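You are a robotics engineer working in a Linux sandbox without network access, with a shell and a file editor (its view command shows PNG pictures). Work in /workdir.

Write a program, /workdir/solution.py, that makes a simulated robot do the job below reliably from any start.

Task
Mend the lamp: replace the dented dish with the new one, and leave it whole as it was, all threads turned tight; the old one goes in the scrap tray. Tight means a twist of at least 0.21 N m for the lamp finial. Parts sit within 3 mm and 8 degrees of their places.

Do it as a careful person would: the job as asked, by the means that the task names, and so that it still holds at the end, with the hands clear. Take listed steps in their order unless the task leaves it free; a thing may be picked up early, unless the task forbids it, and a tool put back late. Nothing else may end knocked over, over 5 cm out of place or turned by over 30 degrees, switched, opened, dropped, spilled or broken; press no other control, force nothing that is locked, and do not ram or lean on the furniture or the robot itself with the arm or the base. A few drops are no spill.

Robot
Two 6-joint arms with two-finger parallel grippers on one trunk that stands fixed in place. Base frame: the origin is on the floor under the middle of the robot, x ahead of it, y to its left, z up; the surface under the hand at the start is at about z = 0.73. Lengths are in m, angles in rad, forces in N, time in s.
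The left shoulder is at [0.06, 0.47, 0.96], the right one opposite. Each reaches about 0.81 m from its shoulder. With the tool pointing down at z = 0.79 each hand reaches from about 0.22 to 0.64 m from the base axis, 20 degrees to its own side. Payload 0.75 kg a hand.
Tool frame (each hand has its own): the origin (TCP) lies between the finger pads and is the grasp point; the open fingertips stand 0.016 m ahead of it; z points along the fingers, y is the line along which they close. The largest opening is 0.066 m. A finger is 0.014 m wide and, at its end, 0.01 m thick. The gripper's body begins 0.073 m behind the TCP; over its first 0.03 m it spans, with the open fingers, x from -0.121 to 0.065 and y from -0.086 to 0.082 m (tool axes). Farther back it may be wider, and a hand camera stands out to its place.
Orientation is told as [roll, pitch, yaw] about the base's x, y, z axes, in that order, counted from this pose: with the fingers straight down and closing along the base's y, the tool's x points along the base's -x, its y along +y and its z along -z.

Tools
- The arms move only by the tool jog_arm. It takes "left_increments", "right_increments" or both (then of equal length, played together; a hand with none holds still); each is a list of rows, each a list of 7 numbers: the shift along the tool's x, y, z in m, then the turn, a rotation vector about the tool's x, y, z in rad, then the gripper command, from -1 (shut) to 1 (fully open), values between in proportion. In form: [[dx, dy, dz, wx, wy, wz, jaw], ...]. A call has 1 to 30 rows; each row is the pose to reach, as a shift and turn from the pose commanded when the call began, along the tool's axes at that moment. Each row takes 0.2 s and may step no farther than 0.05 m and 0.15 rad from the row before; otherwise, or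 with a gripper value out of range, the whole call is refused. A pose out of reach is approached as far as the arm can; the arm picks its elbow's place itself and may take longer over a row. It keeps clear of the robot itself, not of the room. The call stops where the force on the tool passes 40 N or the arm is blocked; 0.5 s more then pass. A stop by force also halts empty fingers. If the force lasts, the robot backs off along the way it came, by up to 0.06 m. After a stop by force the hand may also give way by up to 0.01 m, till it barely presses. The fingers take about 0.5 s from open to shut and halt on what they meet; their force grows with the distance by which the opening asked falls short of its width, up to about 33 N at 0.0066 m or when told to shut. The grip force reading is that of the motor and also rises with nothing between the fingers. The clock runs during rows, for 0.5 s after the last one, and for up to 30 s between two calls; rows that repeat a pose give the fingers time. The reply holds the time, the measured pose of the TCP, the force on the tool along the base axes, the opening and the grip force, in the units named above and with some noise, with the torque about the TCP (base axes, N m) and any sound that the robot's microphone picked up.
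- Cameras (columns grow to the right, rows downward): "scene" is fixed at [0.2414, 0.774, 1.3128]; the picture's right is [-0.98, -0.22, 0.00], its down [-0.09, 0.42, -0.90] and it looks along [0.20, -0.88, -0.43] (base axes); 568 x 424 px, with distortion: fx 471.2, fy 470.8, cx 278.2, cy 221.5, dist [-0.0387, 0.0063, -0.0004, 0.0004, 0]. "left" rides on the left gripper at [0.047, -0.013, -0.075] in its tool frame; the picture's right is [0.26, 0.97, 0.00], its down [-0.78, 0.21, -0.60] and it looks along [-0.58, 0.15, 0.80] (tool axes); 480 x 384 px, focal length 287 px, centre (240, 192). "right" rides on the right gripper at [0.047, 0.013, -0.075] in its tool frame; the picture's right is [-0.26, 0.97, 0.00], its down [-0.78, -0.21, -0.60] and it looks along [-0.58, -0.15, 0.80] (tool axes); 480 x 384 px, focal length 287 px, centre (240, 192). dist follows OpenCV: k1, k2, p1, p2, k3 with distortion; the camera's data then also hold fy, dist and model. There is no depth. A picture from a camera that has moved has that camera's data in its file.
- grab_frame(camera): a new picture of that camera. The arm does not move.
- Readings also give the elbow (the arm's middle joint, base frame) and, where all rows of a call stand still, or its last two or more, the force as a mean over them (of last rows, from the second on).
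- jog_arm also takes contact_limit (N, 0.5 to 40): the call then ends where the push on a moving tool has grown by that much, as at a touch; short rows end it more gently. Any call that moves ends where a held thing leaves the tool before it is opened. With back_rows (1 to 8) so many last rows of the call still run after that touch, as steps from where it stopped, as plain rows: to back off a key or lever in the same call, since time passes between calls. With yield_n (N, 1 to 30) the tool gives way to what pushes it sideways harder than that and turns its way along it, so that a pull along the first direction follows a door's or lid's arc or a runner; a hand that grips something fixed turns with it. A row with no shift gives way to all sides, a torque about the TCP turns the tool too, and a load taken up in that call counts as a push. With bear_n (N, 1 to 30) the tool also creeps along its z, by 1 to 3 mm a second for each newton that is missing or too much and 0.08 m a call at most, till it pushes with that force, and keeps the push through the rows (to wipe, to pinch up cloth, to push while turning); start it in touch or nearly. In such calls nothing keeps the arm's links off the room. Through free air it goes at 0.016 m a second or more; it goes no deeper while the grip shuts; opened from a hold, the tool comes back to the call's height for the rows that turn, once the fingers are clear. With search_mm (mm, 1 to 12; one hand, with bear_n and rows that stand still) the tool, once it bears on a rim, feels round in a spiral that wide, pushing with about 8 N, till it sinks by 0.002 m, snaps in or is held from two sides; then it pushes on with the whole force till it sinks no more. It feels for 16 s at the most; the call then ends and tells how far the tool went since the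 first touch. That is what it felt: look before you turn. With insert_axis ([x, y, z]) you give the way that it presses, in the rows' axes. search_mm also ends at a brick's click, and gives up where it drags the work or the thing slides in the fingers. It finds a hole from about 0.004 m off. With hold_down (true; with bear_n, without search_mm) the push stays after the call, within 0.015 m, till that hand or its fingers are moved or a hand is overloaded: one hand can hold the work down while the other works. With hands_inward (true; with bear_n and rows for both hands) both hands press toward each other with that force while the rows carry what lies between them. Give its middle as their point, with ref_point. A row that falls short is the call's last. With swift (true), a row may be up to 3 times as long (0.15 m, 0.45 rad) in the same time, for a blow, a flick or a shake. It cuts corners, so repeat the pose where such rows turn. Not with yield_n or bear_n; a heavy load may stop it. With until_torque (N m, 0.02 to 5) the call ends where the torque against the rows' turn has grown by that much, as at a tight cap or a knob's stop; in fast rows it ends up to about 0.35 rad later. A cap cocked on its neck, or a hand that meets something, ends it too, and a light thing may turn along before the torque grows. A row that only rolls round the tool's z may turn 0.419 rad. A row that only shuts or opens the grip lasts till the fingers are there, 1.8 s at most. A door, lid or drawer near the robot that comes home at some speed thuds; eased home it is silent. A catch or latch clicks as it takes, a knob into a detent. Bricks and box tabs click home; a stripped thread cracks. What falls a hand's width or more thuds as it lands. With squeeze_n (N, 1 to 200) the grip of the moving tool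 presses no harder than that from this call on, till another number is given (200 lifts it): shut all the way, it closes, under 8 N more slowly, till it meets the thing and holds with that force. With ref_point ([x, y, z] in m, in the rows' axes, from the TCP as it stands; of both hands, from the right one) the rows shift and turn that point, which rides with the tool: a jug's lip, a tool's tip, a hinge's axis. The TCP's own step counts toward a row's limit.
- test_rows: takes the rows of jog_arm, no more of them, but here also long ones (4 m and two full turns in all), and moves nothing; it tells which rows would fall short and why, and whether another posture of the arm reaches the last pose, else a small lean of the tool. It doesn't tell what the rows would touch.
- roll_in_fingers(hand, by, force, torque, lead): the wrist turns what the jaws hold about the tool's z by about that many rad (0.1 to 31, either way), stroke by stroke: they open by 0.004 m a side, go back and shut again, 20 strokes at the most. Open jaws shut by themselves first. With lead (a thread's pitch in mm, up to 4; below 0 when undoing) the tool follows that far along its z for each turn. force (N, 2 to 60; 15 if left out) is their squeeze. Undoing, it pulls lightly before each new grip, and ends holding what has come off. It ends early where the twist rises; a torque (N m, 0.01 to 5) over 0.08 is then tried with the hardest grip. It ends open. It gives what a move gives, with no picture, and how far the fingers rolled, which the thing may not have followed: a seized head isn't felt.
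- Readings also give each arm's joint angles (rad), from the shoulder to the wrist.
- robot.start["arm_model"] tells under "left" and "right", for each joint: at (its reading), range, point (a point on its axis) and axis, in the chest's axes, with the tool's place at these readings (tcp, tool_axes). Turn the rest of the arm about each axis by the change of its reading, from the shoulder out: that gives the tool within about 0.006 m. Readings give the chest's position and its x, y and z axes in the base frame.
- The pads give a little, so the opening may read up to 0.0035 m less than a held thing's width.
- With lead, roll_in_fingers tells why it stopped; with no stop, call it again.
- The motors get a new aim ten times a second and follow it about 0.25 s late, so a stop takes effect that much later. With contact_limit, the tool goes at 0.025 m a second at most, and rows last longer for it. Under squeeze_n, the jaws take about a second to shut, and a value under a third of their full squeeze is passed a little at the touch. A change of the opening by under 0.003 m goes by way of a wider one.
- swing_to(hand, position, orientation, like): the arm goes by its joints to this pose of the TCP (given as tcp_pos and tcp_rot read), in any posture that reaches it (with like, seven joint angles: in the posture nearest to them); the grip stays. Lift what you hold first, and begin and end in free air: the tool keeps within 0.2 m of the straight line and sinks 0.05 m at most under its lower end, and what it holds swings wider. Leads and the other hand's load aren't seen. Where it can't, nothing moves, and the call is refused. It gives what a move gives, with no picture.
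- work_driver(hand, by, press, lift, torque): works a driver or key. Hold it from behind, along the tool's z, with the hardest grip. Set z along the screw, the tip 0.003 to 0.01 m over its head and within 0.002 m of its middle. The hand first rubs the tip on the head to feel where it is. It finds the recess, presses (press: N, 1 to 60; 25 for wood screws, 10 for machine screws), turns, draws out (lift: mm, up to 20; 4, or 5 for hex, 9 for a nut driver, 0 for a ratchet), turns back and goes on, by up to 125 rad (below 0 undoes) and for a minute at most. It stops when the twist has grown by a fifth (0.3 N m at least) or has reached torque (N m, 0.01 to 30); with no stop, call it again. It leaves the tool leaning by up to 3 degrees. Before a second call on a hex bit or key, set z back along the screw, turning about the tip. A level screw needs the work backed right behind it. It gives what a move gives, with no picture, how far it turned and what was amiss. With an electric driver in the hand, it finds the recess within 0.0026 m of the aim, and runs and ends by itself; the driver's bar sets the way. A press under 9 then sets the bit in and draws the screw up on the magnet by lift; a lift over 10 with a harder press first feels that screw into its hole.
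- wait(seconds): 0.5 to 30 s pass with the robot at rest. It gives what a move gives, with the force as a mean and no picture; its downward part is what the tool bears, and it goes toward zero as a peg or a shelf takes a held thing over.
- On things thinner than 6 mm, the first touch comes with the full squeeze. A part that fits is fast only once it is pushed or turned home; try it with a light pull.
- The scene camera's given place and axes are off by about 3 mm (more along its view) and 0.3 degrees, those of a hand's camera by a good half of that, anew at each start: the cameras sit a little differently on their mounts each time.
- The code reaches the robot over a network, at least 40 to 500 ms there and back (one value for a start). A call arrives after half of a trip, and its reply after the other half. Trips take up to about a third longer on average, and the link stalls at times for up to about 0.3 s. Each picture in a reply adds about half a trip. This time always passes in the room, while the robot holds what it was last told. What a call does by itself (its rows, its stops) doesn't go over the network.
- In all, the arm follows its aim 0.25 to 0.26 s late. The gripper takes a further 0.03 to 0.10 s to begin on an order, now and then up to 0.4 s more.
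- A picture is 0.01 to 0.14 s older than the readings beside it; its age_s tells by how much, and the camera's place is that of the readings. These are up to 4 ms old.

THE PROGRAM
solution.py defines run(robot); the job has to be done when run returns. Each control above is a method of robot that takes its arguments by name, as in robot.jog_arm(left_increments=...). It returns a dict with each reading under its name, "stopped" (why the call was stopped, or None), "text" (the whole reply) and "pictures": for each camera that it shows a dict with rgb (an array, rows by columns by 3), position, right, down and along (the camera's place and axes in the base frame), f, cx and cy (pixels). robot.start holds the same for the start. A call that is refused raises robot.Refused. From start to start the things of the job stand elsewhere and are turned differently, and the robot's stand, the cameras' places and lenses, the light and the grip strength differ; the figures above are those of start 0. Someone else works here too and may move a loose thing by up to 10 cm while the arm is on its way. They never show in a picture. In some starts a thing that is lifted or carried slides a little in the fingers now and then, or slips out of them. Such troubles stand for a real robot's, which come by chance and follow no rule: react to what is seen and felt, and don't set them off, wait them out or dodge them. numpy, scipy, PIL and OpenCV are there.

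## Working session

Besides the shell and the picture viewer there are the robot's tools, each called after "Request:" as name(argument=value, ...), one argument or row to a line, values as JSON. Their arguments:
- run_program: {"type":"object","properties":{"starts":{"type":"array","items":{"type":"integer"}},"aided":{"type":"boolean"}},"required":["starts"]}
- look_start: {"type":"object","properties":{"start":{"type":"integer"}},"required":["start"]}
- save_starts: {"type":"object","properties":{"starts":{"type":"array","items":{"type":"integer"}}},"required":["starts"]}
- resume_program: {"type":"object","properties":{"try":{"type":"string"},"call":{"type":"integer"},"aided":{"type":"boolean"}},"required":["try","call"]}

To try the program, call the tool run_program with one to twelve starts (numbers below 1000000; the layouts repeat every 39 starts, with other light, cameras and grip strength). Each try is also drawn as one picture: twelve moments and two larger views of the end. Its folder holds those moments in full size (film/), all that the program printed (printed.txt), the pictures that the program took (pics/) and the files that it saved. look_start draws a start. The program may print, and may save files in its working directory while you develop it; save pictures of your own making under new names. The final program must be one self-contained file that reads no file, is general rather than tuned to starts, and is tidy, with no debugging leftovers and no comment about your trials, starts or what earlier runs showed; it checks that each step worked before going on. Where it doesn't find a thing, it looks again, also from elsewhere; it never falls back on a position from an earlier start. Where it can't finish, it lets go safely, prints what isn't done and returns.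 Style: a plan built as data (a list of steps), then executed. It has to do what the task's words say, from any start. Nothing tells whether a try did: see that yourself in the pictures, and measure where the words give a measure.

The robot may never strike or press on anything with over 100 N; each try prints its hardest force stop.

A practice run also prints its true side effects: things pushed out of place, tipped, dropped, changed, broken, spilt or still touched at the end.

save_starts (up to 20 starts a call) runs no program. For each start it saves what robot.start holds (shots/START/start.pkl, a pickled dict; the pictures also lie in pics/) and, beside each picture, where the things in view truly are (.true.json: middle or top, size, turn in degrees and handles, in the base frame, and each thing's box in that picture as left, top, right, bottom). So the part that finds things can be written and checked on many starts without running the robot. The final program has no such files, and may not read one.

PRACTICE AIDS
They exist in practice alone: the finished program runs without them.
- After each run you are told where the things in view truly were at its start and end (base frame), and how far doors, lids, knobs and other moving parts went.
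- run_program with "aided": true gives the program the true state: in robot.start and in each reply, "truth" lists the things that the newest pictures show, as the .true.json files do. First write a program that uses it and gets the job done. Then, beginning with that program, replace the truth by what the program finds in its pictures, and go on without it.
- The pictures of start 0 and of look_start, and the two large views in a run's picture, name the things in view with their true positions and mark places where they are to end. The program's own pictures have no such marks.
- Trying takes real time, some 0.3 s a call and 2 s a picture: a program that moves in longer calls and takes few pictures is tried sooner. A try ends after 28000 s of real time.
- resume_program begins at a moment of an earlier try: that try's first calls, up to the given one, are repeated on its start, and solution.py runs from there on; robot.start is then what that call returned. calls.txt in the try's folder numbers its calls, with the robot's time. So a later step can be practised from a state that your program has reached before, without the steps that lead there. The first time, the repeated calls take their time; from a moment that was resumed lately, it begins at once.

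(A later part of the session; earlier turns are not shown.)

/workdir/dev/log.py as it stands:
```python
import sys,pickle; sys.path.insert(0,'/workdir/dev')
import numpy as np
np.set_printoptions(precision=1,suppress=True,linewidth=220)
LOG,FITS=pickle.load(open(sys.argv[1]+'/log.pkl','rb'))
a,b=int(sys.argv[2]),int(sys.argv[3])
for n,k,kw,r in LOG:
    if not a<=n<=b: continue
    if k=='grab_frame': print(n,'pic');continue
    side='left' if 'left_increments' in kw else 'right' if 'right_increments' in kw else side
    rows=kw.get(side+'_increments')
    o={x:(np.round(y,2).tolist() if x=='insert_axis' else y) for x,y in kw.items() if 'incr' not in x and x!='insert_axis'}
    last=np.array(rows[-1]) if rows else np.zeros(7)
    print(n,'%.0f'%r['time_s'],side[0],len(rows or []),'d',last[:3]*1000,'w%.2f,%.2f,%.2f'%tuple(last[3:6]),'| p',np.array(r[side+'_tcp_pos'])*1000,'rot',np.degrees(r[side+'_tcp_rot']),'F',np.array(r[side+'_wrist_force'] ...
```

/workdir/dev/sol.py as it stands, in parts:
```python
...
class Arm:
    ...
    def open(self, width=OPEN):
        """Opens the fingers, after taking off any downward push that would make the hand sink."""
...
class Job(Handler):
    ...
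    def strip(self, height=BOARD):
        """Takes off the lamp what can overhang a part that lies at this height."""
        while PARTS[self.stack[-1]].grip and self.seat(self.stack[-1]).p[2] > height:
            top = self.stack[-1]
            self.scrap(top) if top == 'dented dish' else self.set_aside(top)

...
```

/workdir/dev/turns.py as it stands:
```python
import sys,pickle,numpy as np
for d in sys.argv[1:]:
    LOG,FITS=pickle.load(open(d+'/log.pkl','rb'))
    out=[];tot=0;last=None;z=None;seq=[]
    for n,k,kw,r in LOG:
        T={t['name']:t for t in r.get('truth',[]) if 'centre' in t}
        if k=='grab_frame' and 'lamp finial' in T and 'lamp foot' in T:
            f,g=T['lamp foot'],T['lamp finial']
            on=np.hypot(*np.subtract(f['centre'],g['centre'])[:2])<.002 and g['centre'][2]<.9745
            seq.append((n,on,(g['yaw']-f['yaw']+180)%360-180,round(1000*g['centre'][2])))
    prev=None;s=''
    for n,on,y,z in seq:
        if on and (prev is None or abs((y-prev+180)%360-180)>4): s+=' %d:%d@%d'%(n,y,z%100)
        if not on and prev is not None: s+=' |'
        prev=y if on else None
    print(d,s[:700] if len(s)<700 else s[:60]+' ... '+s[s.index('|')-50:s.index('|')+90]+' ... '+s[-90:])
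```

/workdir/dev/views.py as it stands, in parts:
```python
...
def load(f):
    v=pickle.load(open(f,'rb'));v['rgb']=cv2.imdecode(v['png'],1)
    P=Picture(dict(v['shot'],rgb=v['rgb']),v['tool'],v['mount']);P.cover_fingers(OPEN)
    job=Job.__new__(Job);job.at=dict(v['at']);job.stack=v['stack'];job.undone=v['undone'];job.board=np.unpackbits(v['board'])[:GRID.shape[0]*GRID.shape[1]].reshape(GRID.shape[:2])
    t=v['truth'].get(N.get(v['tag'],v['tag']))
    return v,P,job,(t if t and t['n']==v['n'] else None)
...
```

Request:
run_program(
  starts=[130,132,131,137],
  aided=true,
)

```text
start 130: the program ran to its end; ended at 432 s after 247 calls; force stops 0; side effects: ol finial is still touched; picture: runs/035_start130/film.png
truly, at the start (base frame, m): lamp foot middle [0.398, -0.054, 0.847], turned -149.0 degrees; long stem middle [0.398, -0.054, 0.818], turned -149.0 degrees; dish middle [0.369, -0.245, 0.765], turned 149.0 degrees; short stem middle [0.398, -0.054, 0.905], turned -149.0 degrees; lotus collar middle [0.398, -0.054, 0.932], turned -149.0 degrees; lamp finial middle [0.398, -0.054, 0.967], turned -149.0 degrees; dented dish middle [0.398, -0.054, 0.867], turned -149.0 degrees; scrap tray top [0.367, 0.149, 0.749], turned -90.0 degrees; red work board middle [0.352, -0.126, 0.737], turned -90.0 degrees; scrap tray middle [0.367, 0.149, 0.757], turned -90.0 degrees; leaflet middle [0.68, -0.122, 0.863], turned -91.0 degrees
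truly, at the end (base frame, m): lamp foot middle [0.411, -0.053, 0.847], turned -130.0 degrees; long stem middle [0.412, -0.054, 0.818], turned -130.0 degrees; short stem middle [0.412, -0.054, 0.905], turned -130.0 degrees; lotus collar middle [0.412, -0.054, 0.932], turned -130.0 degrees; lamp finial middle [0.41, -0.054, 0.993], turned 79.0 degrees; dented dish middle [0.412, -0.054, 0.867], turned -130.0 degrees; scrap tray top [0.367, 0.149, 0.749], turned -90.0 degrees; red work board middle [0.352, -0.126, 0.737], turned -90.0 degrees; scrap tray middle [0.367, 0.149, 0.757], turned -90.0 degrees; leaflet middle [0.68, -0.122, 0.863], turned -91.0 degrees
ed foot [0.411, -0.052] -135.0 fin z 0.973 rel 96.0 tilt 0 tw -0.02 w 66.1 z 980.4
118 pulled foot [0.411, -0.053] -135.0 fin z 0.973 rel 96.0 tilt 0 tw -0.03 w 28.4 z 971.6
119 out foot [0.411, -0.052] -135.0 fin z 0.978 rel 130.0 tilt 0 tw -0.04 w 28.3 z 976.7
121 lifted 20.7 foot [0.411, -0.052] -135.0 fin z 0.999 rel 129.0 tilt 0 tw 0.00 w 28.3 z 997.4
--- method D
129 dropped foot [0.411, -0.052] -135.0 fin z 0.973 rel 129.0 tilt 0 tw -0.05 w 65.9 z 981.1
134 out foot [0.411, -0.052] -135.0 fin z 0.973 rel 163.0 tilt 0 tw -0.02 w 28.8 z 970.6
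136 lifted 24.1 foot [0.411, -0.052] -135.0 fin z 0.997 rel 163.0 tilt 0 tw -0.00 w 28.8 z 994.7
--- method C
144 dropped foot [0.411, -0.052] -135.0 fin z 0.973 rel 163.0 tilt 0 tw -0.06 w 66.0 z 979.9
154 pulled foot [0.411, -0.053] -135.0 fin z 0.973 rel 163.0 tilt 0 tw 0.02 w 28.5 z 973.6
155 out foot [0.411, -0.052] -135.0 fin z 0.977 rel -163.0 tilt 0 tw -0.06 w 28.5 z 977.6
157 lifted 21.6 foot [0.411, -0.052] -135.0 fin z 0.998 rel -163.0 tilt 0 tw 0.01 w 28.5 z 999.2
--- method B
163 dropped foot [0.411, -0.052] -135.0 fin z 0.973 rel -163.0 tilt 0 tw -0.00 w 66.1 z 981.9
171 in foot [0.411, -0.052] -135.0 fin z 0.973 rel 157.0 tilt 0 tw 0.03 w 28.6 z 971.6
172 out foot [0.411, -0.052] -135.0 fin z 0.973 rel -117.0 tilt 1 tw 0.00 w 28.1 z 971.7
174 lifted 19.9 foot [0.411, -0.052] -135.0 fin z 0.993 rel -118.0 tilt 1 tw 0.01 w 28.1 z 991.6
--- method D
182 dropped foot [0.411, -0.052] -135.0 fin z 0.973 rel -117.0 tilt 0 tw 0.02 w 65.8 z 978.9
191 out foot [0.411, -0.053] -132.0 fin z 0.973 rel -115.0 tilt 0 tw -0.13 w 28.7 z 972.2
193 lifted 20.8 foot [0.411, -0.053] -132.0 fin z 0.993 rel -116.0 tilt 1 tw -0.01 w 28.5 z 993.0
--- method A
201 dropped foot [0.411, -0.053] -132.0 fin z 0.973 rel -116.0 tilt 0 tw 0.04 w 65.8 z 981.6
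209 lifted 22.3 foot [0.411, -0.053] -132.0 fin z 0.995 rel -117.0 tilt 2 tw 0.03 w 28.7 z 995.3
--- method A
219 dropped foot [0.411, -0.053] -132.0 fin z 0.973 rel -116.0 tilt 0 tw -0.02 w 65.9 z 984.0
227 lifted 21.4 foot [0.411, -0.053] -132.0 fin z 0.994 rel -117.0 tilt 1 tw -0.01 w 28.4 z 992.0
--- method B
234 dropped foot [0.411, -0.053] -132.0 fin z 0.973 rel -116.0 tilt 0 tw -0.02 w 66.1 z 979.7
243 in foot [0.411, -0.053] -132.0 fin z 0.973 rel -155.0 tilt 0 tw 0.08 w 28.1 z 971.0
244 out foot [0.411, -0.053] -130.0 fin z 0.973 rel -151.0 tilt 0 tw -0.13 w 28.6 z 968.7
246 lifted 20.4 foot [0.411, -0.053] -130.0 fin z 0.993 rel -151.0 tilt 1 tw -0.03 w 28.4 z 989.1

start 132: the program ran to its end; ended at 431 s after 225 calls; force stops 0; side effects: ol finial is still touched; picture: runs/035_start132/film.png
truly, at the start (base frame, m): lamp foot middle [0.34, -0.048, 0.847], turned -70.0 degrees; long stem middle [0.34, -0.048, 0.818], turned -70.0 degrees; dish middle [0.455, -0.351, 0.765], turned 38.0 degrees; short stem middle [0.34, -0.048, 0.905], turned -70.0 degrees; lotus collar middle [0.34, -0.048, 0.932], turned -70.0 degrees; lamp finial middle [0.34, -0.048, 0.967], turned -70.0 degrees; dented dish middle [0.34, -0.048, 0.867], turned -70.0 degrees; scrap tray top [0.471, 0.212, 0.749], turned -91.0 degrees; red work board middle [0.453, -0.063, 0.737], turned -91.0 degrees; scrap tray middle [0.471, 0.212, 0.757], turned -91.0 degrees
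truly, at the end (base frame, m): lamp foot middle [0.335, -0.048, 0.847], turned -62.0 degrees; long stem middle [0.335, -0.048, 0.818], turned -62.0 degrees; dish middle [0.455, -0.351, 0.765], turned 38.0 degrees; short stem middle [0.335, -0.048, 0.905], turned -62.0 degrees; lotus collar middle [0.335, -0.048, 0.932], turned -62.0 degrees; lamp finial middle [0.336, -0.049, 0.991], turned -147.0 degrees; dented dish middle [0.335, -0.048, 0.867], turned -62.0 degrees; scrap tray top [0.471, 0.212, 0.749], turned -91.0 degrees; red work board middle [0.453, -0.063, 0.737], turned -91.0 degrees; scrap tray middle [0.471, 0.212, 0.757], turned -91.0 degrees
88 off foot [0.34, -0.047] -69.0 fin z 0.99 rel 111.0 tilt 0 tw -0.01 w 28.1 z 983.8
--- method A
92 dropped foot [0.34, -0.047] -69.0 fin z 0.973 rel 111.0 tilt 0 tw -0.01 w 66.2 z 975.5
102 lifted 19.4 foot [0.34, -0.047] -68.0 fin z 0.973 rel 112.0 tilt 0 tw 0.01 w 24.2 z 986.3
FAILED A
--- method B
112 in foot [0.34, -0.047] -68.0 fin z 0.973 rel 72.0 tilt 0 tw 0.03 w 28.5 z 967.6
113 out foot [0.34, -0.047] -68.0 fin z 0.973 rel 157.0 tilt 0 tw -0.00 w 28.5 z 967.5
115 lifted 18.1 foot [0.34, -0.047] -68.0 fin z 0.991 rel 157.0 tilt 1 tw -0.01 w 28.5 z 985.6
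--- method C
121 dropped foot [0.34, -0.047] -68.0 fin z 0.973 rel 158.0 tilt 0 tw -0.03 w 66.2 z 976.5
128 pulled foot [0.34, -0.047] -68.0 fin z 0.973 rel 158.0 tilt 0 tw 0.01 w 28.2 z 968.2
129 out foot [0.34, -0.047] -68.0 fin z 0.974 rel -168.0 tilt 0 tw 0.01 w 28.2 z 969.1
131 lifted 16.9 foot [0.34, -0.047] -68.0 fin z 0.991 rel -168.0 tilt 1 tw 0.03 w 28.2 z 986.0
--- method D
141 dropped foot [0.34, -0.047] -68.0 fin z 0.973 rel -168.0 tilt 0 tw -0.01 w 65.8 z 979.6
146 out foot [0.34, -0.047] -68.0 fin z 0.973 rel -165.0 tilt 0 tw -0.12 w 28.4 z 967.8
148 lifted 19.1 foot [0.338, -0.047] -67.0 fin z 0.973 rel -165.0 tilt 0 tw 0.02 w 24.2 z 986.9
FAILED D
--- method C
166 pulled foot [0.338, -0.047] -67.0 fin z 0.975 rel -164.0 tilt 0 tw 0.02 w 28.4 z 969.5
167 out foot [0.338, -0.047] -67.0 fin z 0.976 rel -130.0 tilt 1 tw 0.00 w 28.4 z 969.8
169 lifted 20.0 foot [0.338, -0.047] -67.0 fin z 0.996 rel -129.0 tilt 0 tw -0.04 w 28.4 z 989.8
--- method B
174 dropped foot [0.338, -0.047] -67.0 fin z 0.973 rel -129.0 tilt 0 tw 0.01 w 65.8 z 976.9
179 in foot [0.338, -0.047] -67.0 fin z 0.973 rel -169.0 tilt 0 tw 0.06 w 28.2 z 967.4
180 out foot [0.338, -0.047] -67.0 fin z 0.973 rel -84.0 tilt 0 tw 0.02 w 28.2 z 967.2
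182 lifted 18.2 foot [0.338, -0.047] -67.0 fin z 0.991 rel -84.0 tilt 0 tw -0.02 w 28.2 z 985.4
--- method D
192 dropped foot [0.338, -0.047] -67.0 fin z 0.973 rel -84.0 tilt 0 tw 0.03 w 66.0 z 976.0
204 out foot [0.338, -0.047] -66.0 fin z 0.973 rel -83.0 tilt 0 tw -0.19 w 28.8 z 967.6
206 lifted 20.8 foot [0.335, -0.048] -62.0 fin z 0.977 rel -83.0 tilt 3 tw 0.00 w 24.8 z 988.4
FAILED D
--- method A
224 lifted 17.7 foot [0.335, -0.048] -62.0 fin z 0.991 rel -85.0 tilt 0 tw -0.00 w 28.7 z 985.2

start 131: the program ran to its end; ended at 201 s after 85 calls; force stops 0; side effects: none; picture: runs/035_start131/film.png
truly, at the start (base frame, m): lamp foot middle [0.35, -0.182, 0.847], turned -55.0 degrees; long stem middle [0.35, -0.182, 0.818], turned -55.0 degrees; dish middle [0.524, -0.212, 0.765], turned 14.0 degrees; short stem middle [0.35, -0.182, 0.905], turned -55.0 degrees; lotus collar middle [0.35, -0.182, 0.932], turned -55.0 degrees; lamp finial middle [0.35, -0.182, 0.967], turned -55.0 degrees; dented dish middle [0.35, -0.182, 0.867], turned -55.0 degrees; scrap tray top [0.464, 0.167, 0.749], turned -89.0 degrees; red work board middle [0.452, -0.108, 0.737], turned -89.0 degrees; scrap tray middle [0.464, 0.167, 0.757], turned -89.0 degrees
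truly, at the end (base frame, m): lamp foot middle [0.352, -0.181, 0.847], turned -54.0 degrees; long stem middle [0.351, -0.181, 0.818], turned -54.0 degrees; dish middle [0.527, -0.212, 0.765], turned 17.0 degrees; short stem middle [0.351, -0.181, 0.905], turned -54.0 degrees; lotus collar middle [0.351, -0.181, 0.932], turned -54.0 degrees; dented dish middle [0.351, -0.181, 0.867], turned -54.0 degrees; scrap tray top [0.464, 0.167, 0.749], turned -89.0 degrees; red work board middle [0.452, -0.108, 0.737], turned -89.0 degrees; scrap tray middle [0.464, 0.167, 0.757], turned -89.0 degrees; leaflet middle [0.763, -0.159, 0.863], turned -89.0 degrees
80 off foot [0.352, -0.181] -54.0 fin z 0.988 rel 111.0 tilt 1 tw -0.05 w 28.0 z 981.2
--- method D
85 dropped foot [0.352, -0.181] -54.0 fin z 0.771 rel 149.0 tilt 56 tw -0.03 w 66.1 z 973.5
missed

start 137: the program ran to its end; ended at 474 s after 232 calls; force stops 0; side effects: ol finial is still touched; picture: runs/035_start137/film.png
truly, at the start (base frame, m): lamp foot middle [0.418, -0.113, 0.847], turned -59.0 degrees; long stem middle [0.418, -0.113, 0.818], turned -59.0 degrees; dish middle [0.37, -0.324, 0.765], turned 77.0 degrees; short stem middle [0.418, -0.113, 0.905], turned -59.0 degrees; lamp finial middle [0.418, -0.113, 0.967], turned -59.0 degrees; dented dish middle [0.418, -0.113, 0.867], turned -59.0 degrees; scrap tray top [0.369, 0.204, 0.749], turned -91.0 degrees; red work board middle [0.348, -0.071, 0.737], turned -91.0 degrees; scrap tray middle [0.369, 0.204, 0.757], turned -91.0 degrees
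truly, at the end (base frame, m): lamp foot middle [0.419, -0.116, 0.847], turned -48.0 degrees; long stem middle [0.419, -0.115, 0.818], turned -48.0 degrees; dish middle [0.37, -0.324, 0.765], turned 77.0 degrees; short stem middle [0.419, -0.115, 0.905], turned -48.0 degrees; lotus collar middle [0.419, -0.115, 0.932], turned -48.0 degrees; lamp finial middle [0.419, -0.115, 0.994], turned -135.0 degrees; dented dish middle [0.419, -0.115, 0.867], turned -48.0 degrees; scrap tray top [0.369, 0.204, 0.749], turned -91.0 degrees; red work board middle [0.348, -0.071, 0.737], turned -91.0 degrees; leaflet middle [0.671, -0.063, 0.863], turned -88.0 degrees; scrap tray middle [0.369, 0.204, 0.757], turned -91.0 degrees
88 off foot [0.423, -0.113] -54.0 fin z 0.994 rel 106.0 tilt 0 tw 0.01 w 28.4 z 986.5
--- method B
95 dropped foot [0.423, -0.113] -54.0 fin z 0.973 rel 110.0 tilt 0 tw 0.01 w 66.0 z 973.8
105 in foot [0.423, -0.113] -54.0 fin z 0.973 rel 70.0 tilt 0 tw 0.03 w 28.5 z 965.7
106 out foot [0.423, -0.113] -54.0 fin z 0.973 rel 155.0 tilt 0 tw 0.01 w 28.5 z 966.0
108 lifted 17.2 foot [0.423, -0.113] -54.0 fin z 0.99 rel 156.0 tilt 0 tw -0.02 w 28.5 z 983.2
--- method C
113 dropped foot [0.423, -0.113] -54.0 fin z 0.973 rel 156.0 tilt 0 tw -0.01 w 66.2 z 972.8
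120 pulled foot [0.423, -0.113] -54.0 fin z 0.975 rel 156.0 tilt 0 tw -0.01 w 28.5 z 968.4
121 out foot [0.423, -0.113] -54.0 fin z 0.975 rel -170.0 tilt 1 tw 0.03 w 28.5 z 969.0
123 lifted 21.5 foot [0.423, -0.113] -54.0 fin z 0.997 rel -169.0 tilt 1 tw 0.04 w 28.5 z 990.5
--- method D
133 dropped foot [0.423, -0.113] -54.0 fin z 0.973 rel -169.0 tilt 0 tw 0.03 w 66.2 z 976.1
141 out foot [0.423, -0.113] -53.0 fin z 0.973 rel -169.0 tilt 0 tw -0.15 w 28.4 z 967.1
143 lifted 18.6 foot [0.421, -0.114] -50.0 fin z 0.974 rel -168.0 tilt 0 tw 0.00 w 24.7 z 985.7
FAILED D
--- method C
163 pulled foot [0.421, -0.114] -50.0 fin z 0.975 rel -169.0 tilt 0 tw 0.04 w 28.3 z 971.1
164 out foot [0.421, -0.114] -50.0 fin z 0.976 rel -135.0 tilt 0 tw 0.01 w 28.3 z 972.2
166 lifted 21.1 foot [0.421, -0.114] -50.0 fin z 0.997 rel -135.0 tilt 0 tw -0.01 w 28.3 z 993.3
--- method B
177 dropped foot [0.421, -0.114] -50.0 fin z 0.973 rel -135.0 tilt 0 tw 0.02 w 66.1 z 978.9
184 in foot [0.421, -0.114] -50.0 fin z 0.973 rel -174.0 tilt 0 tw 0.04 w 28.5 z 967.0
185 out foot [0.421, -0.114] -50.0 fin z 0.973 rel -90.0 tilt 0 tw 0.03 w 28.5 z 967.0
187 lifted 17.8 foot [0.421, -0.114] -50.0 fin z 0.991 rel -89.0 tilt 0 tw -0.01 w 28.5 z 984.8
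--- method D
195 dropped foot [0.421, -0.114] -50.0 fin z 0.973 rel -89.0 tilt 0 tw -0.01 w 66.0 z 975.6
200 out foot [0.421, -0.114] -49.0 fin z 0.973 rel -88.0 tilt 0 tw -0.18 w 28.6 z 966.2
202 lifted 18.5 foot [0.419, -0.116] -48.0 fin z 0.973 rel -88.0 tilt 1 tw -0.04 w 24.9 z 984.7
FAILED D
--- method A
216 lifted 19.5 foot [0.419, -0.116] -48.0 fin z 0.993 rel -88.0 tilt 0 tw 0.03 w 28.6 z 987.6
--- method A
222 dropped foot [0.419, -0.116] -48.0 fin z 0.973 rel -87.0 tilt 0 tw -0.00 w 65.9 z 977.8
231 lifted 20.7 foot [0.419, -0.116] -48.0 fin z 0.994 rel -87.0 tilt 0 tw -0.01 w 28.4 z 985.6
```

```bash
cd /workdir; cat > dev/walk.py <<'E'
"""where the foot moves"""
import sys,pickle,numpy as np
for d in sys.argv[1:]:
    LOG,FITS=pickle.load(open(d+'/log.pkl','rb'))
    marks=[(int(l.split()[0]),l.split('=====')[1].strip()[:22]) for l in open(d+'/dev.txt') if '=====' in l]
    last=None;out=[]
    for n,k,kw,r in LOG:
        f=next((t for t in r.get('truth',[]) if t['name']=='lamp foot' and 'centre' in t),None)
        if not f: continue
        if last is not None:
            dp=(np.subtract(f['centre'],last['centre'])*1000).round().astype(int);dy=(f['yaw']-last['yaw']+180)%360-180
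            if np.abs(dp).max()>=3 or abs(dy)>=4: out.append('%d[%s] %d,%d %d°'%(n,[m for a,m in marks if a<n][-1][:9],dp[0],dp[1],dy))
        last=f
    print(d,'; '.join(out))
E
python dev/walk.py runs/034_start*; python dev/turns.py runs/034_start153 runs/034_start136 runs/034_start131 | cut -c1-600
```

```text
runs/034_start130 38[unscrew t] 5,0 6°; 59[unscrew t] 3,0 3°; 117[unscrew t] 19,2 42°; 121[unscrew t] -3,-4 0°; 380[screw on ] -1,3 -2°; 389[screw on ] 0,3 -4°; 462[screw on ] -1,3 -3°; 492[screw on ] -1,4 -4°; 569[screw on ] 0,4 -5°; 586[screw on ] 0,3 -2°
runs/034_start131 429[screw on ] -1,1 -6°
runs/034_start132 107[unscrew t] 12,2 32°; 133[unscrew t] 12,1 27°; 136[unscrew t] -3,-3 0°
runs/034_start134 130[unscrew t] 0,-3 3°; 168[unscrew t] 0,-3 3°; 242[unscrew t] -9,7 -1°; 243[unscrew t] 0,2 0°; 246[unscrew t] -12,10 -1°
runs/034_start136 89[unscrew t] -1,-2 4°
runs/034_start137 46[unscrew t] 3,0 4°; 498[screw on ] 0,3 -3°; 508[screw on ] 0,3 -4°; 520[screw on ] 0,4 -4°
runs/034_start138 80[unscrew t] 5,1 6°; 87[unscrew t] 0,3 10°; 331[screw on ] 1,3 -4°; 341[screw on ] 0,5 -6°; 350[screw on ] 0,4 -4°; 363[screw on ] 2,7 -12°; 371[screw on ] 0,4 -6°; 380[screw on ] 1,2 -12°
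runs/034_start140 
runs/034_start141 401[tighten t] -3,0 -2°
runs/034_start143 65[unscrew t] 3,1 3°; 74[unscrew t] -1,2 8°
runs/034_start146 
runs/034_start153 468[screw on ] -1,4 -3°; 494[screw on ] -1,3 -2°; 652[screw on ] -1,3 -2°; 669[screw on ] -2,3 -3°
runs/034_start153  5:0@67 32:69@67 42:158@67 51:-111@68 62:-20@68 76:70@68 85:161@68 92:-107@69 100:-16@69 108:75@69 117:166@69 124:-104@70 133:-13@70 143:77@70 157:167@70 165:-103@71 176:-13@71 184:77@71 198:167@71 206:-103@72 220:-13@72 230:76@72 240:167@72 249:-103@73 259:-74@73 | 445:99@73 447:8@73 461:-79@72 472:-167@72 486:105@72 498:17@72 505:-73@71 517:-162@71 528:109@71 535:20@71 545:-71@70 554:-160@70 565:110@70 574:21@70 583:-68@69 592:-157@69 601:113@69 609:25@69 618:-65@68 625:-154@68 633:118@68 644:28@68 656:-60@67 663:-150@67 673:124@67 685:94@67 706:85@67
runs/034_start136  4:0@67 34:68@67 42:22@68 47:-24@69 54:-70@70 62:-115@71 75:-161@71 84:153@72 | 271:-23@73 273:-114@73 286:155@72 299:63@72 308:-28@72 317:-120@72 331:149@71 341:58@71 354:-33@71 362:-124@71 376:146@70 388:56@70 398:-34@70 410:-123@70 419:146@69 430:56@69 441:-34@69 449:-124@69 457:146@68 465:56@68 476:-34@68 485:-124@68 495:146@67 503:55@67 514:-15@67 541:-35@67
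runs/034_start131  4:0@67 34:68@67 44:23@68 49:-24@69 58:-69@70 68:-114@71 76:-159@71 85:156@72 | 379:111@73 381:156@72 392:-158@71 400:-112@70 408:-66@69 414:-19@68 424:26@68 434:105@67 457:97@67
```

```bash
cd /workdir; python dev/log.py runs/034_start138 325 385 | cut -c1-200; grep -n "seen" runs/034_start138/dev.txt | awk '$2>320 && $2<385 || ($1~/:3[2-8][0-9]$/)' | cut -c1-150 | head -20
```

```text
325 802 r 15 d [0. 0. 0.] w0.00,0.00,-5.50 | p [ 401.9 -127.6  964.7] rot [   0.8    2.7 -157.7] F [-3.1 -3.1  0.8] Tz 0.03 w 65.8  
326 pic
327 805 r 5 d [ 1.2 -2.1 -1.9] w-0.01,-0.01,-0.01 | p [ 401.7 -125.3  962.7] rot [   1.3    1.5 -156.8] F [-0.6 -0.6  0.1] Tz -0.02 w 65.8  
328 806 r 5 d [ 1.8 -0.7 -3.7] w0.00,0.01,0.01 | p [ 404.4 -123.3  967. ] rot [   1.2    2.3 -157.5] F [2.5 1.9 1.3] Tz -0.02 w 65.8  
329 808 r 5 d [-1.5  0.   0.6] w0.00,-0.01,-0.01 | p [ 403.3 -124.6  965.3] rot [   1.3    1.9 -157.1] F [3.3 3.9 0.7] Tz -0.01 w 65.8  
330 810 r 1 d [0. 0. 0.] w0.00,0.00,0.00 | p [ 403.2 -124.8  965.2] rot [   1.3    1.8 -157.1] F [5.2 5.6 3.5] Tz 0.00 w 28.1 {'squeeze_n': 20} 
331 814 r 15 d [0. 0. 0.] w0.00,0.00,5.50 | p [ 402.8 -120.9  964.1] rot [   2.6    1.6 -111.6] F [3.4 2.  4.1] Tz -0.02 w 28.1 {'until_torque': 0.12, 'bear_n': 3} 
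332 815 r 1 d [ 0.   0.  -0.1] w0.00,0.00,0.00 | p [ 402.8 -120.9  964.1] rot [   2.6    1.6 -111.7] F [2.1 2.1 6.4] Tz 0.05 w 28.1  
333 817 r 1 d [0. 0. 0.] w0.00,0.00,0.00 | p [ 402.8 -120.8  964.2] rot [   2.6    1.6 -111.7] F [-3.1 -2.4 -1.2] Tz 0.01 w 65.7  
334 820 r 15 d [0. 0. 0.] w0.00,0.00,-5.49 | p [ 403.2 -123.6  959.5] rot [   0.9    2.3 -157.9] F [2.7 2.5 2.8] Tz -0.02 w 65.7  
335 pic
336 823 r 5 d [ 0.4 -1.6 -6.2] w-0.00,-0.01,-0.01 | p [ 403.  -124.4  962.9] rot [   1.5    1.3 -157.2] F [-5.8 -6.6 -2.5] Tz 0.02 w 65.7  
337 825 r 5 d [ 2.  -3.4 -2.6] w0.01,0.01,-0.00 | p [ 404.  -118.6  966.7] rot [   1.     2.5 -157.2] F [-0.2 -0.8 -0.9] Tz 0.02 w 65.7  
338 827 r 5 d [-1.2  1.5  1.2] w-0.00,-0.01,-0.00 | p [ 402.2 -120.1  965.9] rot [   1.2    1.9 -157.1] F [-2.4 -4.2 -1.3] Tz 0.02 w 65.7  
339 828 r 5 d [1.  0.8 0.5] w0.00,0.00,0.00 | p [ 403.6 -119.5  966. ] rot [   1.1    2.3 -157. ] F [3.8 4.  2.3] Tz -0.01 w 65.7  
340 831 r 1 d [0. 0. 0.] w0.00,0.00,0.00 | p [ 404.8 -120.9  965.5] rot [   1.2    2.3 -157.2] F [4.3 3.8 5.8] Tz 0.00 w 28.7 {'squeeze_n': 20} 
341 834 r 15 d [0. 0. 0.] w0.00,0.00,5.49 | p [ 403.  -115.2  964.2] rot [   2.7    1.6 -110.8] F [6.9 8.6 6.6] Tz -0.02 w 28.7 {'until_torque': 0.12, 'bear_n': 3} 
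342 835 r 1 d [ 0.1  0.1 -2.6] w0.00,0.00,0.00 | p [ 402.5 -116.5  964.7] rot [   2.5    1.3 -111.1] F [-2.7 -2.2 -0.2] Tz 0.04 w 28.7  
343 836 r 1 d [0. 0. 0.] w0.00,0.00,0.00 | p [ 403.9 -118.7  964.5] rot [   2.5    1.1 -111.7] F [0.  0.2 1.5] Tz 0.02 w 66.1  
344 840 r 15 d [0. 0. 0.] w0.00,0.00,-5.49 | p [ 403.1 -120.7  963.4] rot [   1.1    2.1 -157.1] F [-1.2 -1.  -0.1] Tz -0.01 w 66.1  
345 pic
346 843 r 5 d [ 1.5 -3.4 -1.4] w-0.00,-0.00,0.00 | p [ 404.1 -117.7  961.6] rot [   1.4    1.7 -157. ] F [0.9 1.3 1.2] Tz -0.02 w 66.1  
347 845 r 5 d [ 0.8 -2.  -3.1] w0.00,0.01,-0.00 | p [ 403.3 -114.3  965.5] rot [   1.     2.  -156.9] F [1.4 2.5 1.2] Tz 0.04 w 66.1  
348 846 r 5 d [0.1 1.4 0.9] w-0.00,0.00,0.00 | p [ 404.5 -115.9  963.1] rot [   1.4    2.2 -156.9] F [2.3 2.2 0.2] Tz -0.01 w 66.1  
349 848 r 1 d [0. 0. 0.] w0.00,0.00,0.00 | p [ 404.1 -116.3  963.2] rot [   1.5    2.1 -156.9] F [1.3 2.2 1. ] Tz -0.01 w 28.0 {'squeeze_n': 20} 
350 854 r 15 d [0. 0. 0.] w0.00,0.00,5.49 | p [ 403.4 -112.2  961.9] rot [   2.7    1.5 -111. ] F [0.1 2.2 2.3] Tz 0.01 w 28.0 {'until_torque': 0.12, 'bear_n': 3} 
351 855 r 1 d [0. 0. 0.] w0.00,0.00,0.00 | p [ 403.7 -113.7  961.3] rot [   2.8    1.3 -111.4] F [0.9 2.  3. ] Tz 0.00 w 66.3  
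352 859 r 15 d [0. 0. 0.] w0.00,0.00,-5.50 | p [ 404.7 -115.7  959.1] rot [   1.2    2.6 -157.3] F [2.4 2.  3. ] Tz 0.02 w 66.3  
353 pic
354 862 r 5 d [ 0.2 -3.2 -5. ] w-0.00,-0.01,-0.01 | p [ 402.7 -114.   959.7] rot [   1.3    1.1 -156.4] F [-1.5 -2.2 -0.8] Tz 0.02 w 66.3  
355 863 r 5 d [ 2.5 -1.6 -4.3] w0.00,0.02,0.00 | p [ 404.9 -110.5  962.8] rot [   1.3    2.2 -156.5] F [5.5 4.9 1.7] Tz -0.04 w 66.3  
356 865 r 5 d [-1.   0.6 -1.2] w0.00,-0.00,0.00 | p [ 403.3 -111.9  964.1] rot [   1.2    2.1 -156.4] F [ 0.7 -0.6 -1.9] Tz -0.03 w 66.3  
357 867 r 5 d [ 1.  -0.   0.1] w-0.00,-0.00,0.00 | p [ 403.3 -112.3  965.4] rot [   1.3    2.  -156.7] F [-3.7 -4.1 -2.3] Tz 0.00 w 66.3  
358 868 r 5 d [ 1.1 -0.5  1.4] w0.00,0.00,-0.00 | p [ 405.  -109.4  964. ] rot [   0.9    2.1 -156.4] F [3.7 4.2 0.4] Tz 0.03 w 66.3  
359 870 r 5 d [-1.6  1.6 -0. ] w-0.01,-0.00,0.00 | p [ 405.4 -111.9  961.5] rot [   1.5    1.9 -156.7] F [6.7 7.4 2.7] Tz -0.05 w 66.3  
360 872 r 5 d [-0.9 -0.8 -2.5] w0.00,0.00,-0.00 | p [ 402.6 -112.4  965.4] rot [   1.     2.  -156.3] F [-3.7 -4.4 -2.3] Tz 0.00 w 66.3  
361 874 r 5 d [ 1.8 -0.2  1.4] w-0.00,0.00,0.00 | p [ 405.6 -111.3  963.8] rot [   1.4    2.  -156.8] F [ 0.9  0.6 -0.4] Tz 0.03 w 66.3  
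362 876 r 1 d [0. 0. 0.] w0.00,0.00,0.00 | p [ 406.  -111.6  963.9] rot [   1.5    2.  -156.9] F [2.  2.2 0.7] Tz 0.03 w 27.9 {'squeeze_n': 20} 
363 880 r 15 d [0. 0. 0.] w0.00,0.00,5.49 | p [ 405.6 -104.2  963.4] rot [   3.1    2.  -110.3] F [ 7.2 10.5  8.7] Tz 0.04 w 27.9 {'until_torque': 0.12, 'bear_n': 3} 
364 881 r 1 d [ 0.2  0.3 -4.7] w0.00,0.00,0.00 | p [ 404.9 -105.4  963.6] rot [   3.     1.6 -110.5] F [1.6 3.  1. ] Tz 0.03 w 27.9  
365 882 r 1 d [0. 0. 0.] w0.00,0.00,0.00 | p [ 405.6 -110.   963.6] rot [   2.6    0.9 -111. ] F [-3.1 -2.1 -2.4] Tz -0.04 w 66.0  
366 886 r 15 d [0. 0. 0.] w0.00,0.00,-5.49 | p [ 405.9 -111.   962.5] rot [   1.3    2.4 -157. ] F [-4.2 -6.1 -1.8] Tz 0.01 w 66.0  
367 pic
368 889 r 5 d [ 3.6 -5.8 -0.6] w0.00,-0.01,-0.00 | p [ 406.1 -104.1  961.1] rot [   1.2    1.8 -156.2] F [4.  4.2 2.5] Tz -0.01 w 66.0  
369 890 r 5 d [ 1.7 -0.4 -1.8] w-0.00,0.00,0.00 | p [ 407.6 -103.2  961.9] rot [   1.3    1.8 -156.2] F [4.2 4.6 1.3] Tz -0.05 w 66.0  
370 893 r 1 d [0. 0. 0.] w0.00,0.00,0.00 | p [ 408.1 -103.6  963. ] rot [   1.4    1.8 -156.2] F [-1.   0.1 -0.1] Tz 0.03 w 27.9 {'squeeze_n': 20} 
371 897 r 15 d [0. 0. 0.] w0.00,0.00,5.49 | p [406.9 -98.1 961.9] rot [   2.6    1.4 -109.8] F [3.3 4.8 3.8] Tz 0.04 w 27.9 {'until_torque': 0.12, 'bear_n': 3} 
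372 898 r 1 d [0. 0. 0.] w0.00,0.00,0.00 | p [406.7 -98.3 962. ] rot [   2.6    1.3 -109.9] F [-3.5 -4.3 -2.6] Tz -0.03 w 65.9  
373 902 r 15 d [0. 0. 0.] w0.00,0.00,-5.48 | p [ 407.7 -103.5  958.4] rot [   1.1    2.  -157.2] F [-6.9 -7.5 -2.9] Tz -0.01 w 65.9  
374 pic
375 904 r 5 d [ 1.2 -3.9 -3.8] w-0.00,-0.00,-0.02 | p [ 408.  -100.5  958. ] rot [   1.6    1.5 -155.9] F [4.  3.3 0.8] Tz -0.01 w 65.9  
376 906 r 5 d [ 0.6 -2.1 -4. ] w0.01,0.01,-0.00 | p [406.2 -97.7 961.8] rot [   1.3    1.7 -155.9] F [-4.5 -5.8 -3.3] Tz 0.02 w 65.9  
377 908 r 5 d [ 1.   1.1 -0.1] w0.00,0.00,-0.00 | p [408.  -97.4 962. ] rot [   1.1    2.1 -155.8] F [-2.  -3.1 -2.2] Tz -0.01 w 65.9  
378 910 r 5 d [-0.8  0.7 -0. ] w-0.00,-0.00,0.00 | p [407.6 -98.4 962.3] rot [   1.3    1.9 -156. ] F [-0.1  1.2 -0.8] Tz -0.01 w 65.9  
379 912 r 1 d [0. 0. 0.] w0.00,0.00,0.00 | p [408.2 -99.  962.5] rot [   1.3    1.9 -155.9] F [3.9 5.6 1.9] Tz -0.02 w 28.3 {'squeeze_n': 20} 
380 916 r 15 d [0. 0. 0.] w0.00,0.00,5.49 | p [407.7 -96.4 961.2] rot [   2.6    0.9 -108.9] F [-4.2 -5.6 -0.1] Tz -0.02 w 28.3 {'until_torque': 0.12, 'bear_n': 3} stopped in row 15 (right hand): the 
381 917 r 1 d [0. 0. 0.] w0.00,0.00,0.00 | p [407.5 -96.6 961.3] rot [   2.6    0.8 -108.9] F [-3.  -4.8 -1.5] Tz 0.01 w 65.9  
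382 920 r 10 d [  0.5   3.  -76.9] w0.00,-0.00,-0.00 | p [ 407.7  -96.2 1037.1] rot [   2.5    0.6 -108.6] F [2.9 3.  1.5] Tz 0.03 w 65.9  
383 927 r 26 d [  0.3   3.5 -57.8] w-0.09,0.01,-2.16 | p [ 407.1  -97.5 1097.8] rot [ 1.8 -6.2 14.8] F [4.3 5.5 4.1] Tz -0.04 w 65.9  
384 930 r 13 d [ 6.3 -3.  54.2] w0.02,0.07,-0.56 | p [ 407.9  -98.6 1036.5] rot [-2.1 -1.  46.9] F [-3.4 -4.2 -4.9] Tz -0.05 w 65.9  
385 pic
106:146   360  seen r finial [ 496.2 -288.3  745.7] err [-0.8  1.7  0.7] E [1.2 2.4 0. ]
111:148   369  seen r lamp [ 402.6 -127.7  745.1] err [ 1.6  2.3 -0.4] E [0.7 2.2 0. ]
113:150   373  seen r lamp [ 402.3 -127.8  745.4] err [ 1.3  2.2 -0.1] E [0.8 2.1 0. ]
258:320   789  seen r lamp [ 402.5 -126.6  745.1] err [ 1.5  3.4 -0.4] E [-0.2  2.4 -0. ]
263:322   795  seen r lamp [ 402.2 -124.8  745.7] err [1.2 3.2 0.2] E [-0.3  2.4 -0. ]
266:326   802  seen r lamp [ 403.  -123.9  745.3] err [ 2.   4.1 -0.2] E [ 0.3  2.3 -0. ]
268:335   820  seen r lamp [ 403.5 -120.5  745.2] err [ 1.5  4.5 -0.3] E [ 0.3  2.3 -0. ]
270:345   840  seen r lamp [ 404.  -115.5  745.2] err [ 2.   4.5 -0.3] E [ 0.3  2.4 -0. ]
272:353   859  seen r lamp [ 404.2 -111.5  745.5] err [ 1.2  4.5 -0. ] E [ 0.3  2.3 -0. ]
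274:367   886  seen r lamp [ 407.4 -103.   745.2] err [ 1.4  4.  -0.3] E [ 0.4  2.3 -0. ]
276:374   902  seen r lamp [407.5 -98.3 745.2] err [ 1.5  4.7 -0.3] E [ 0.4  2.2 -0. ]
280:385   930  seen r lamp [407.7 -97.9 745.5] err [ 0.7  3.1 -0. ] E [0.5 2.4 0. ]
282:387   934  seen r lamp [407.6 -98.2 745.4] err [ 0.6  2.8 -0.1] E [ 0.6  2.6 -0. ]
```

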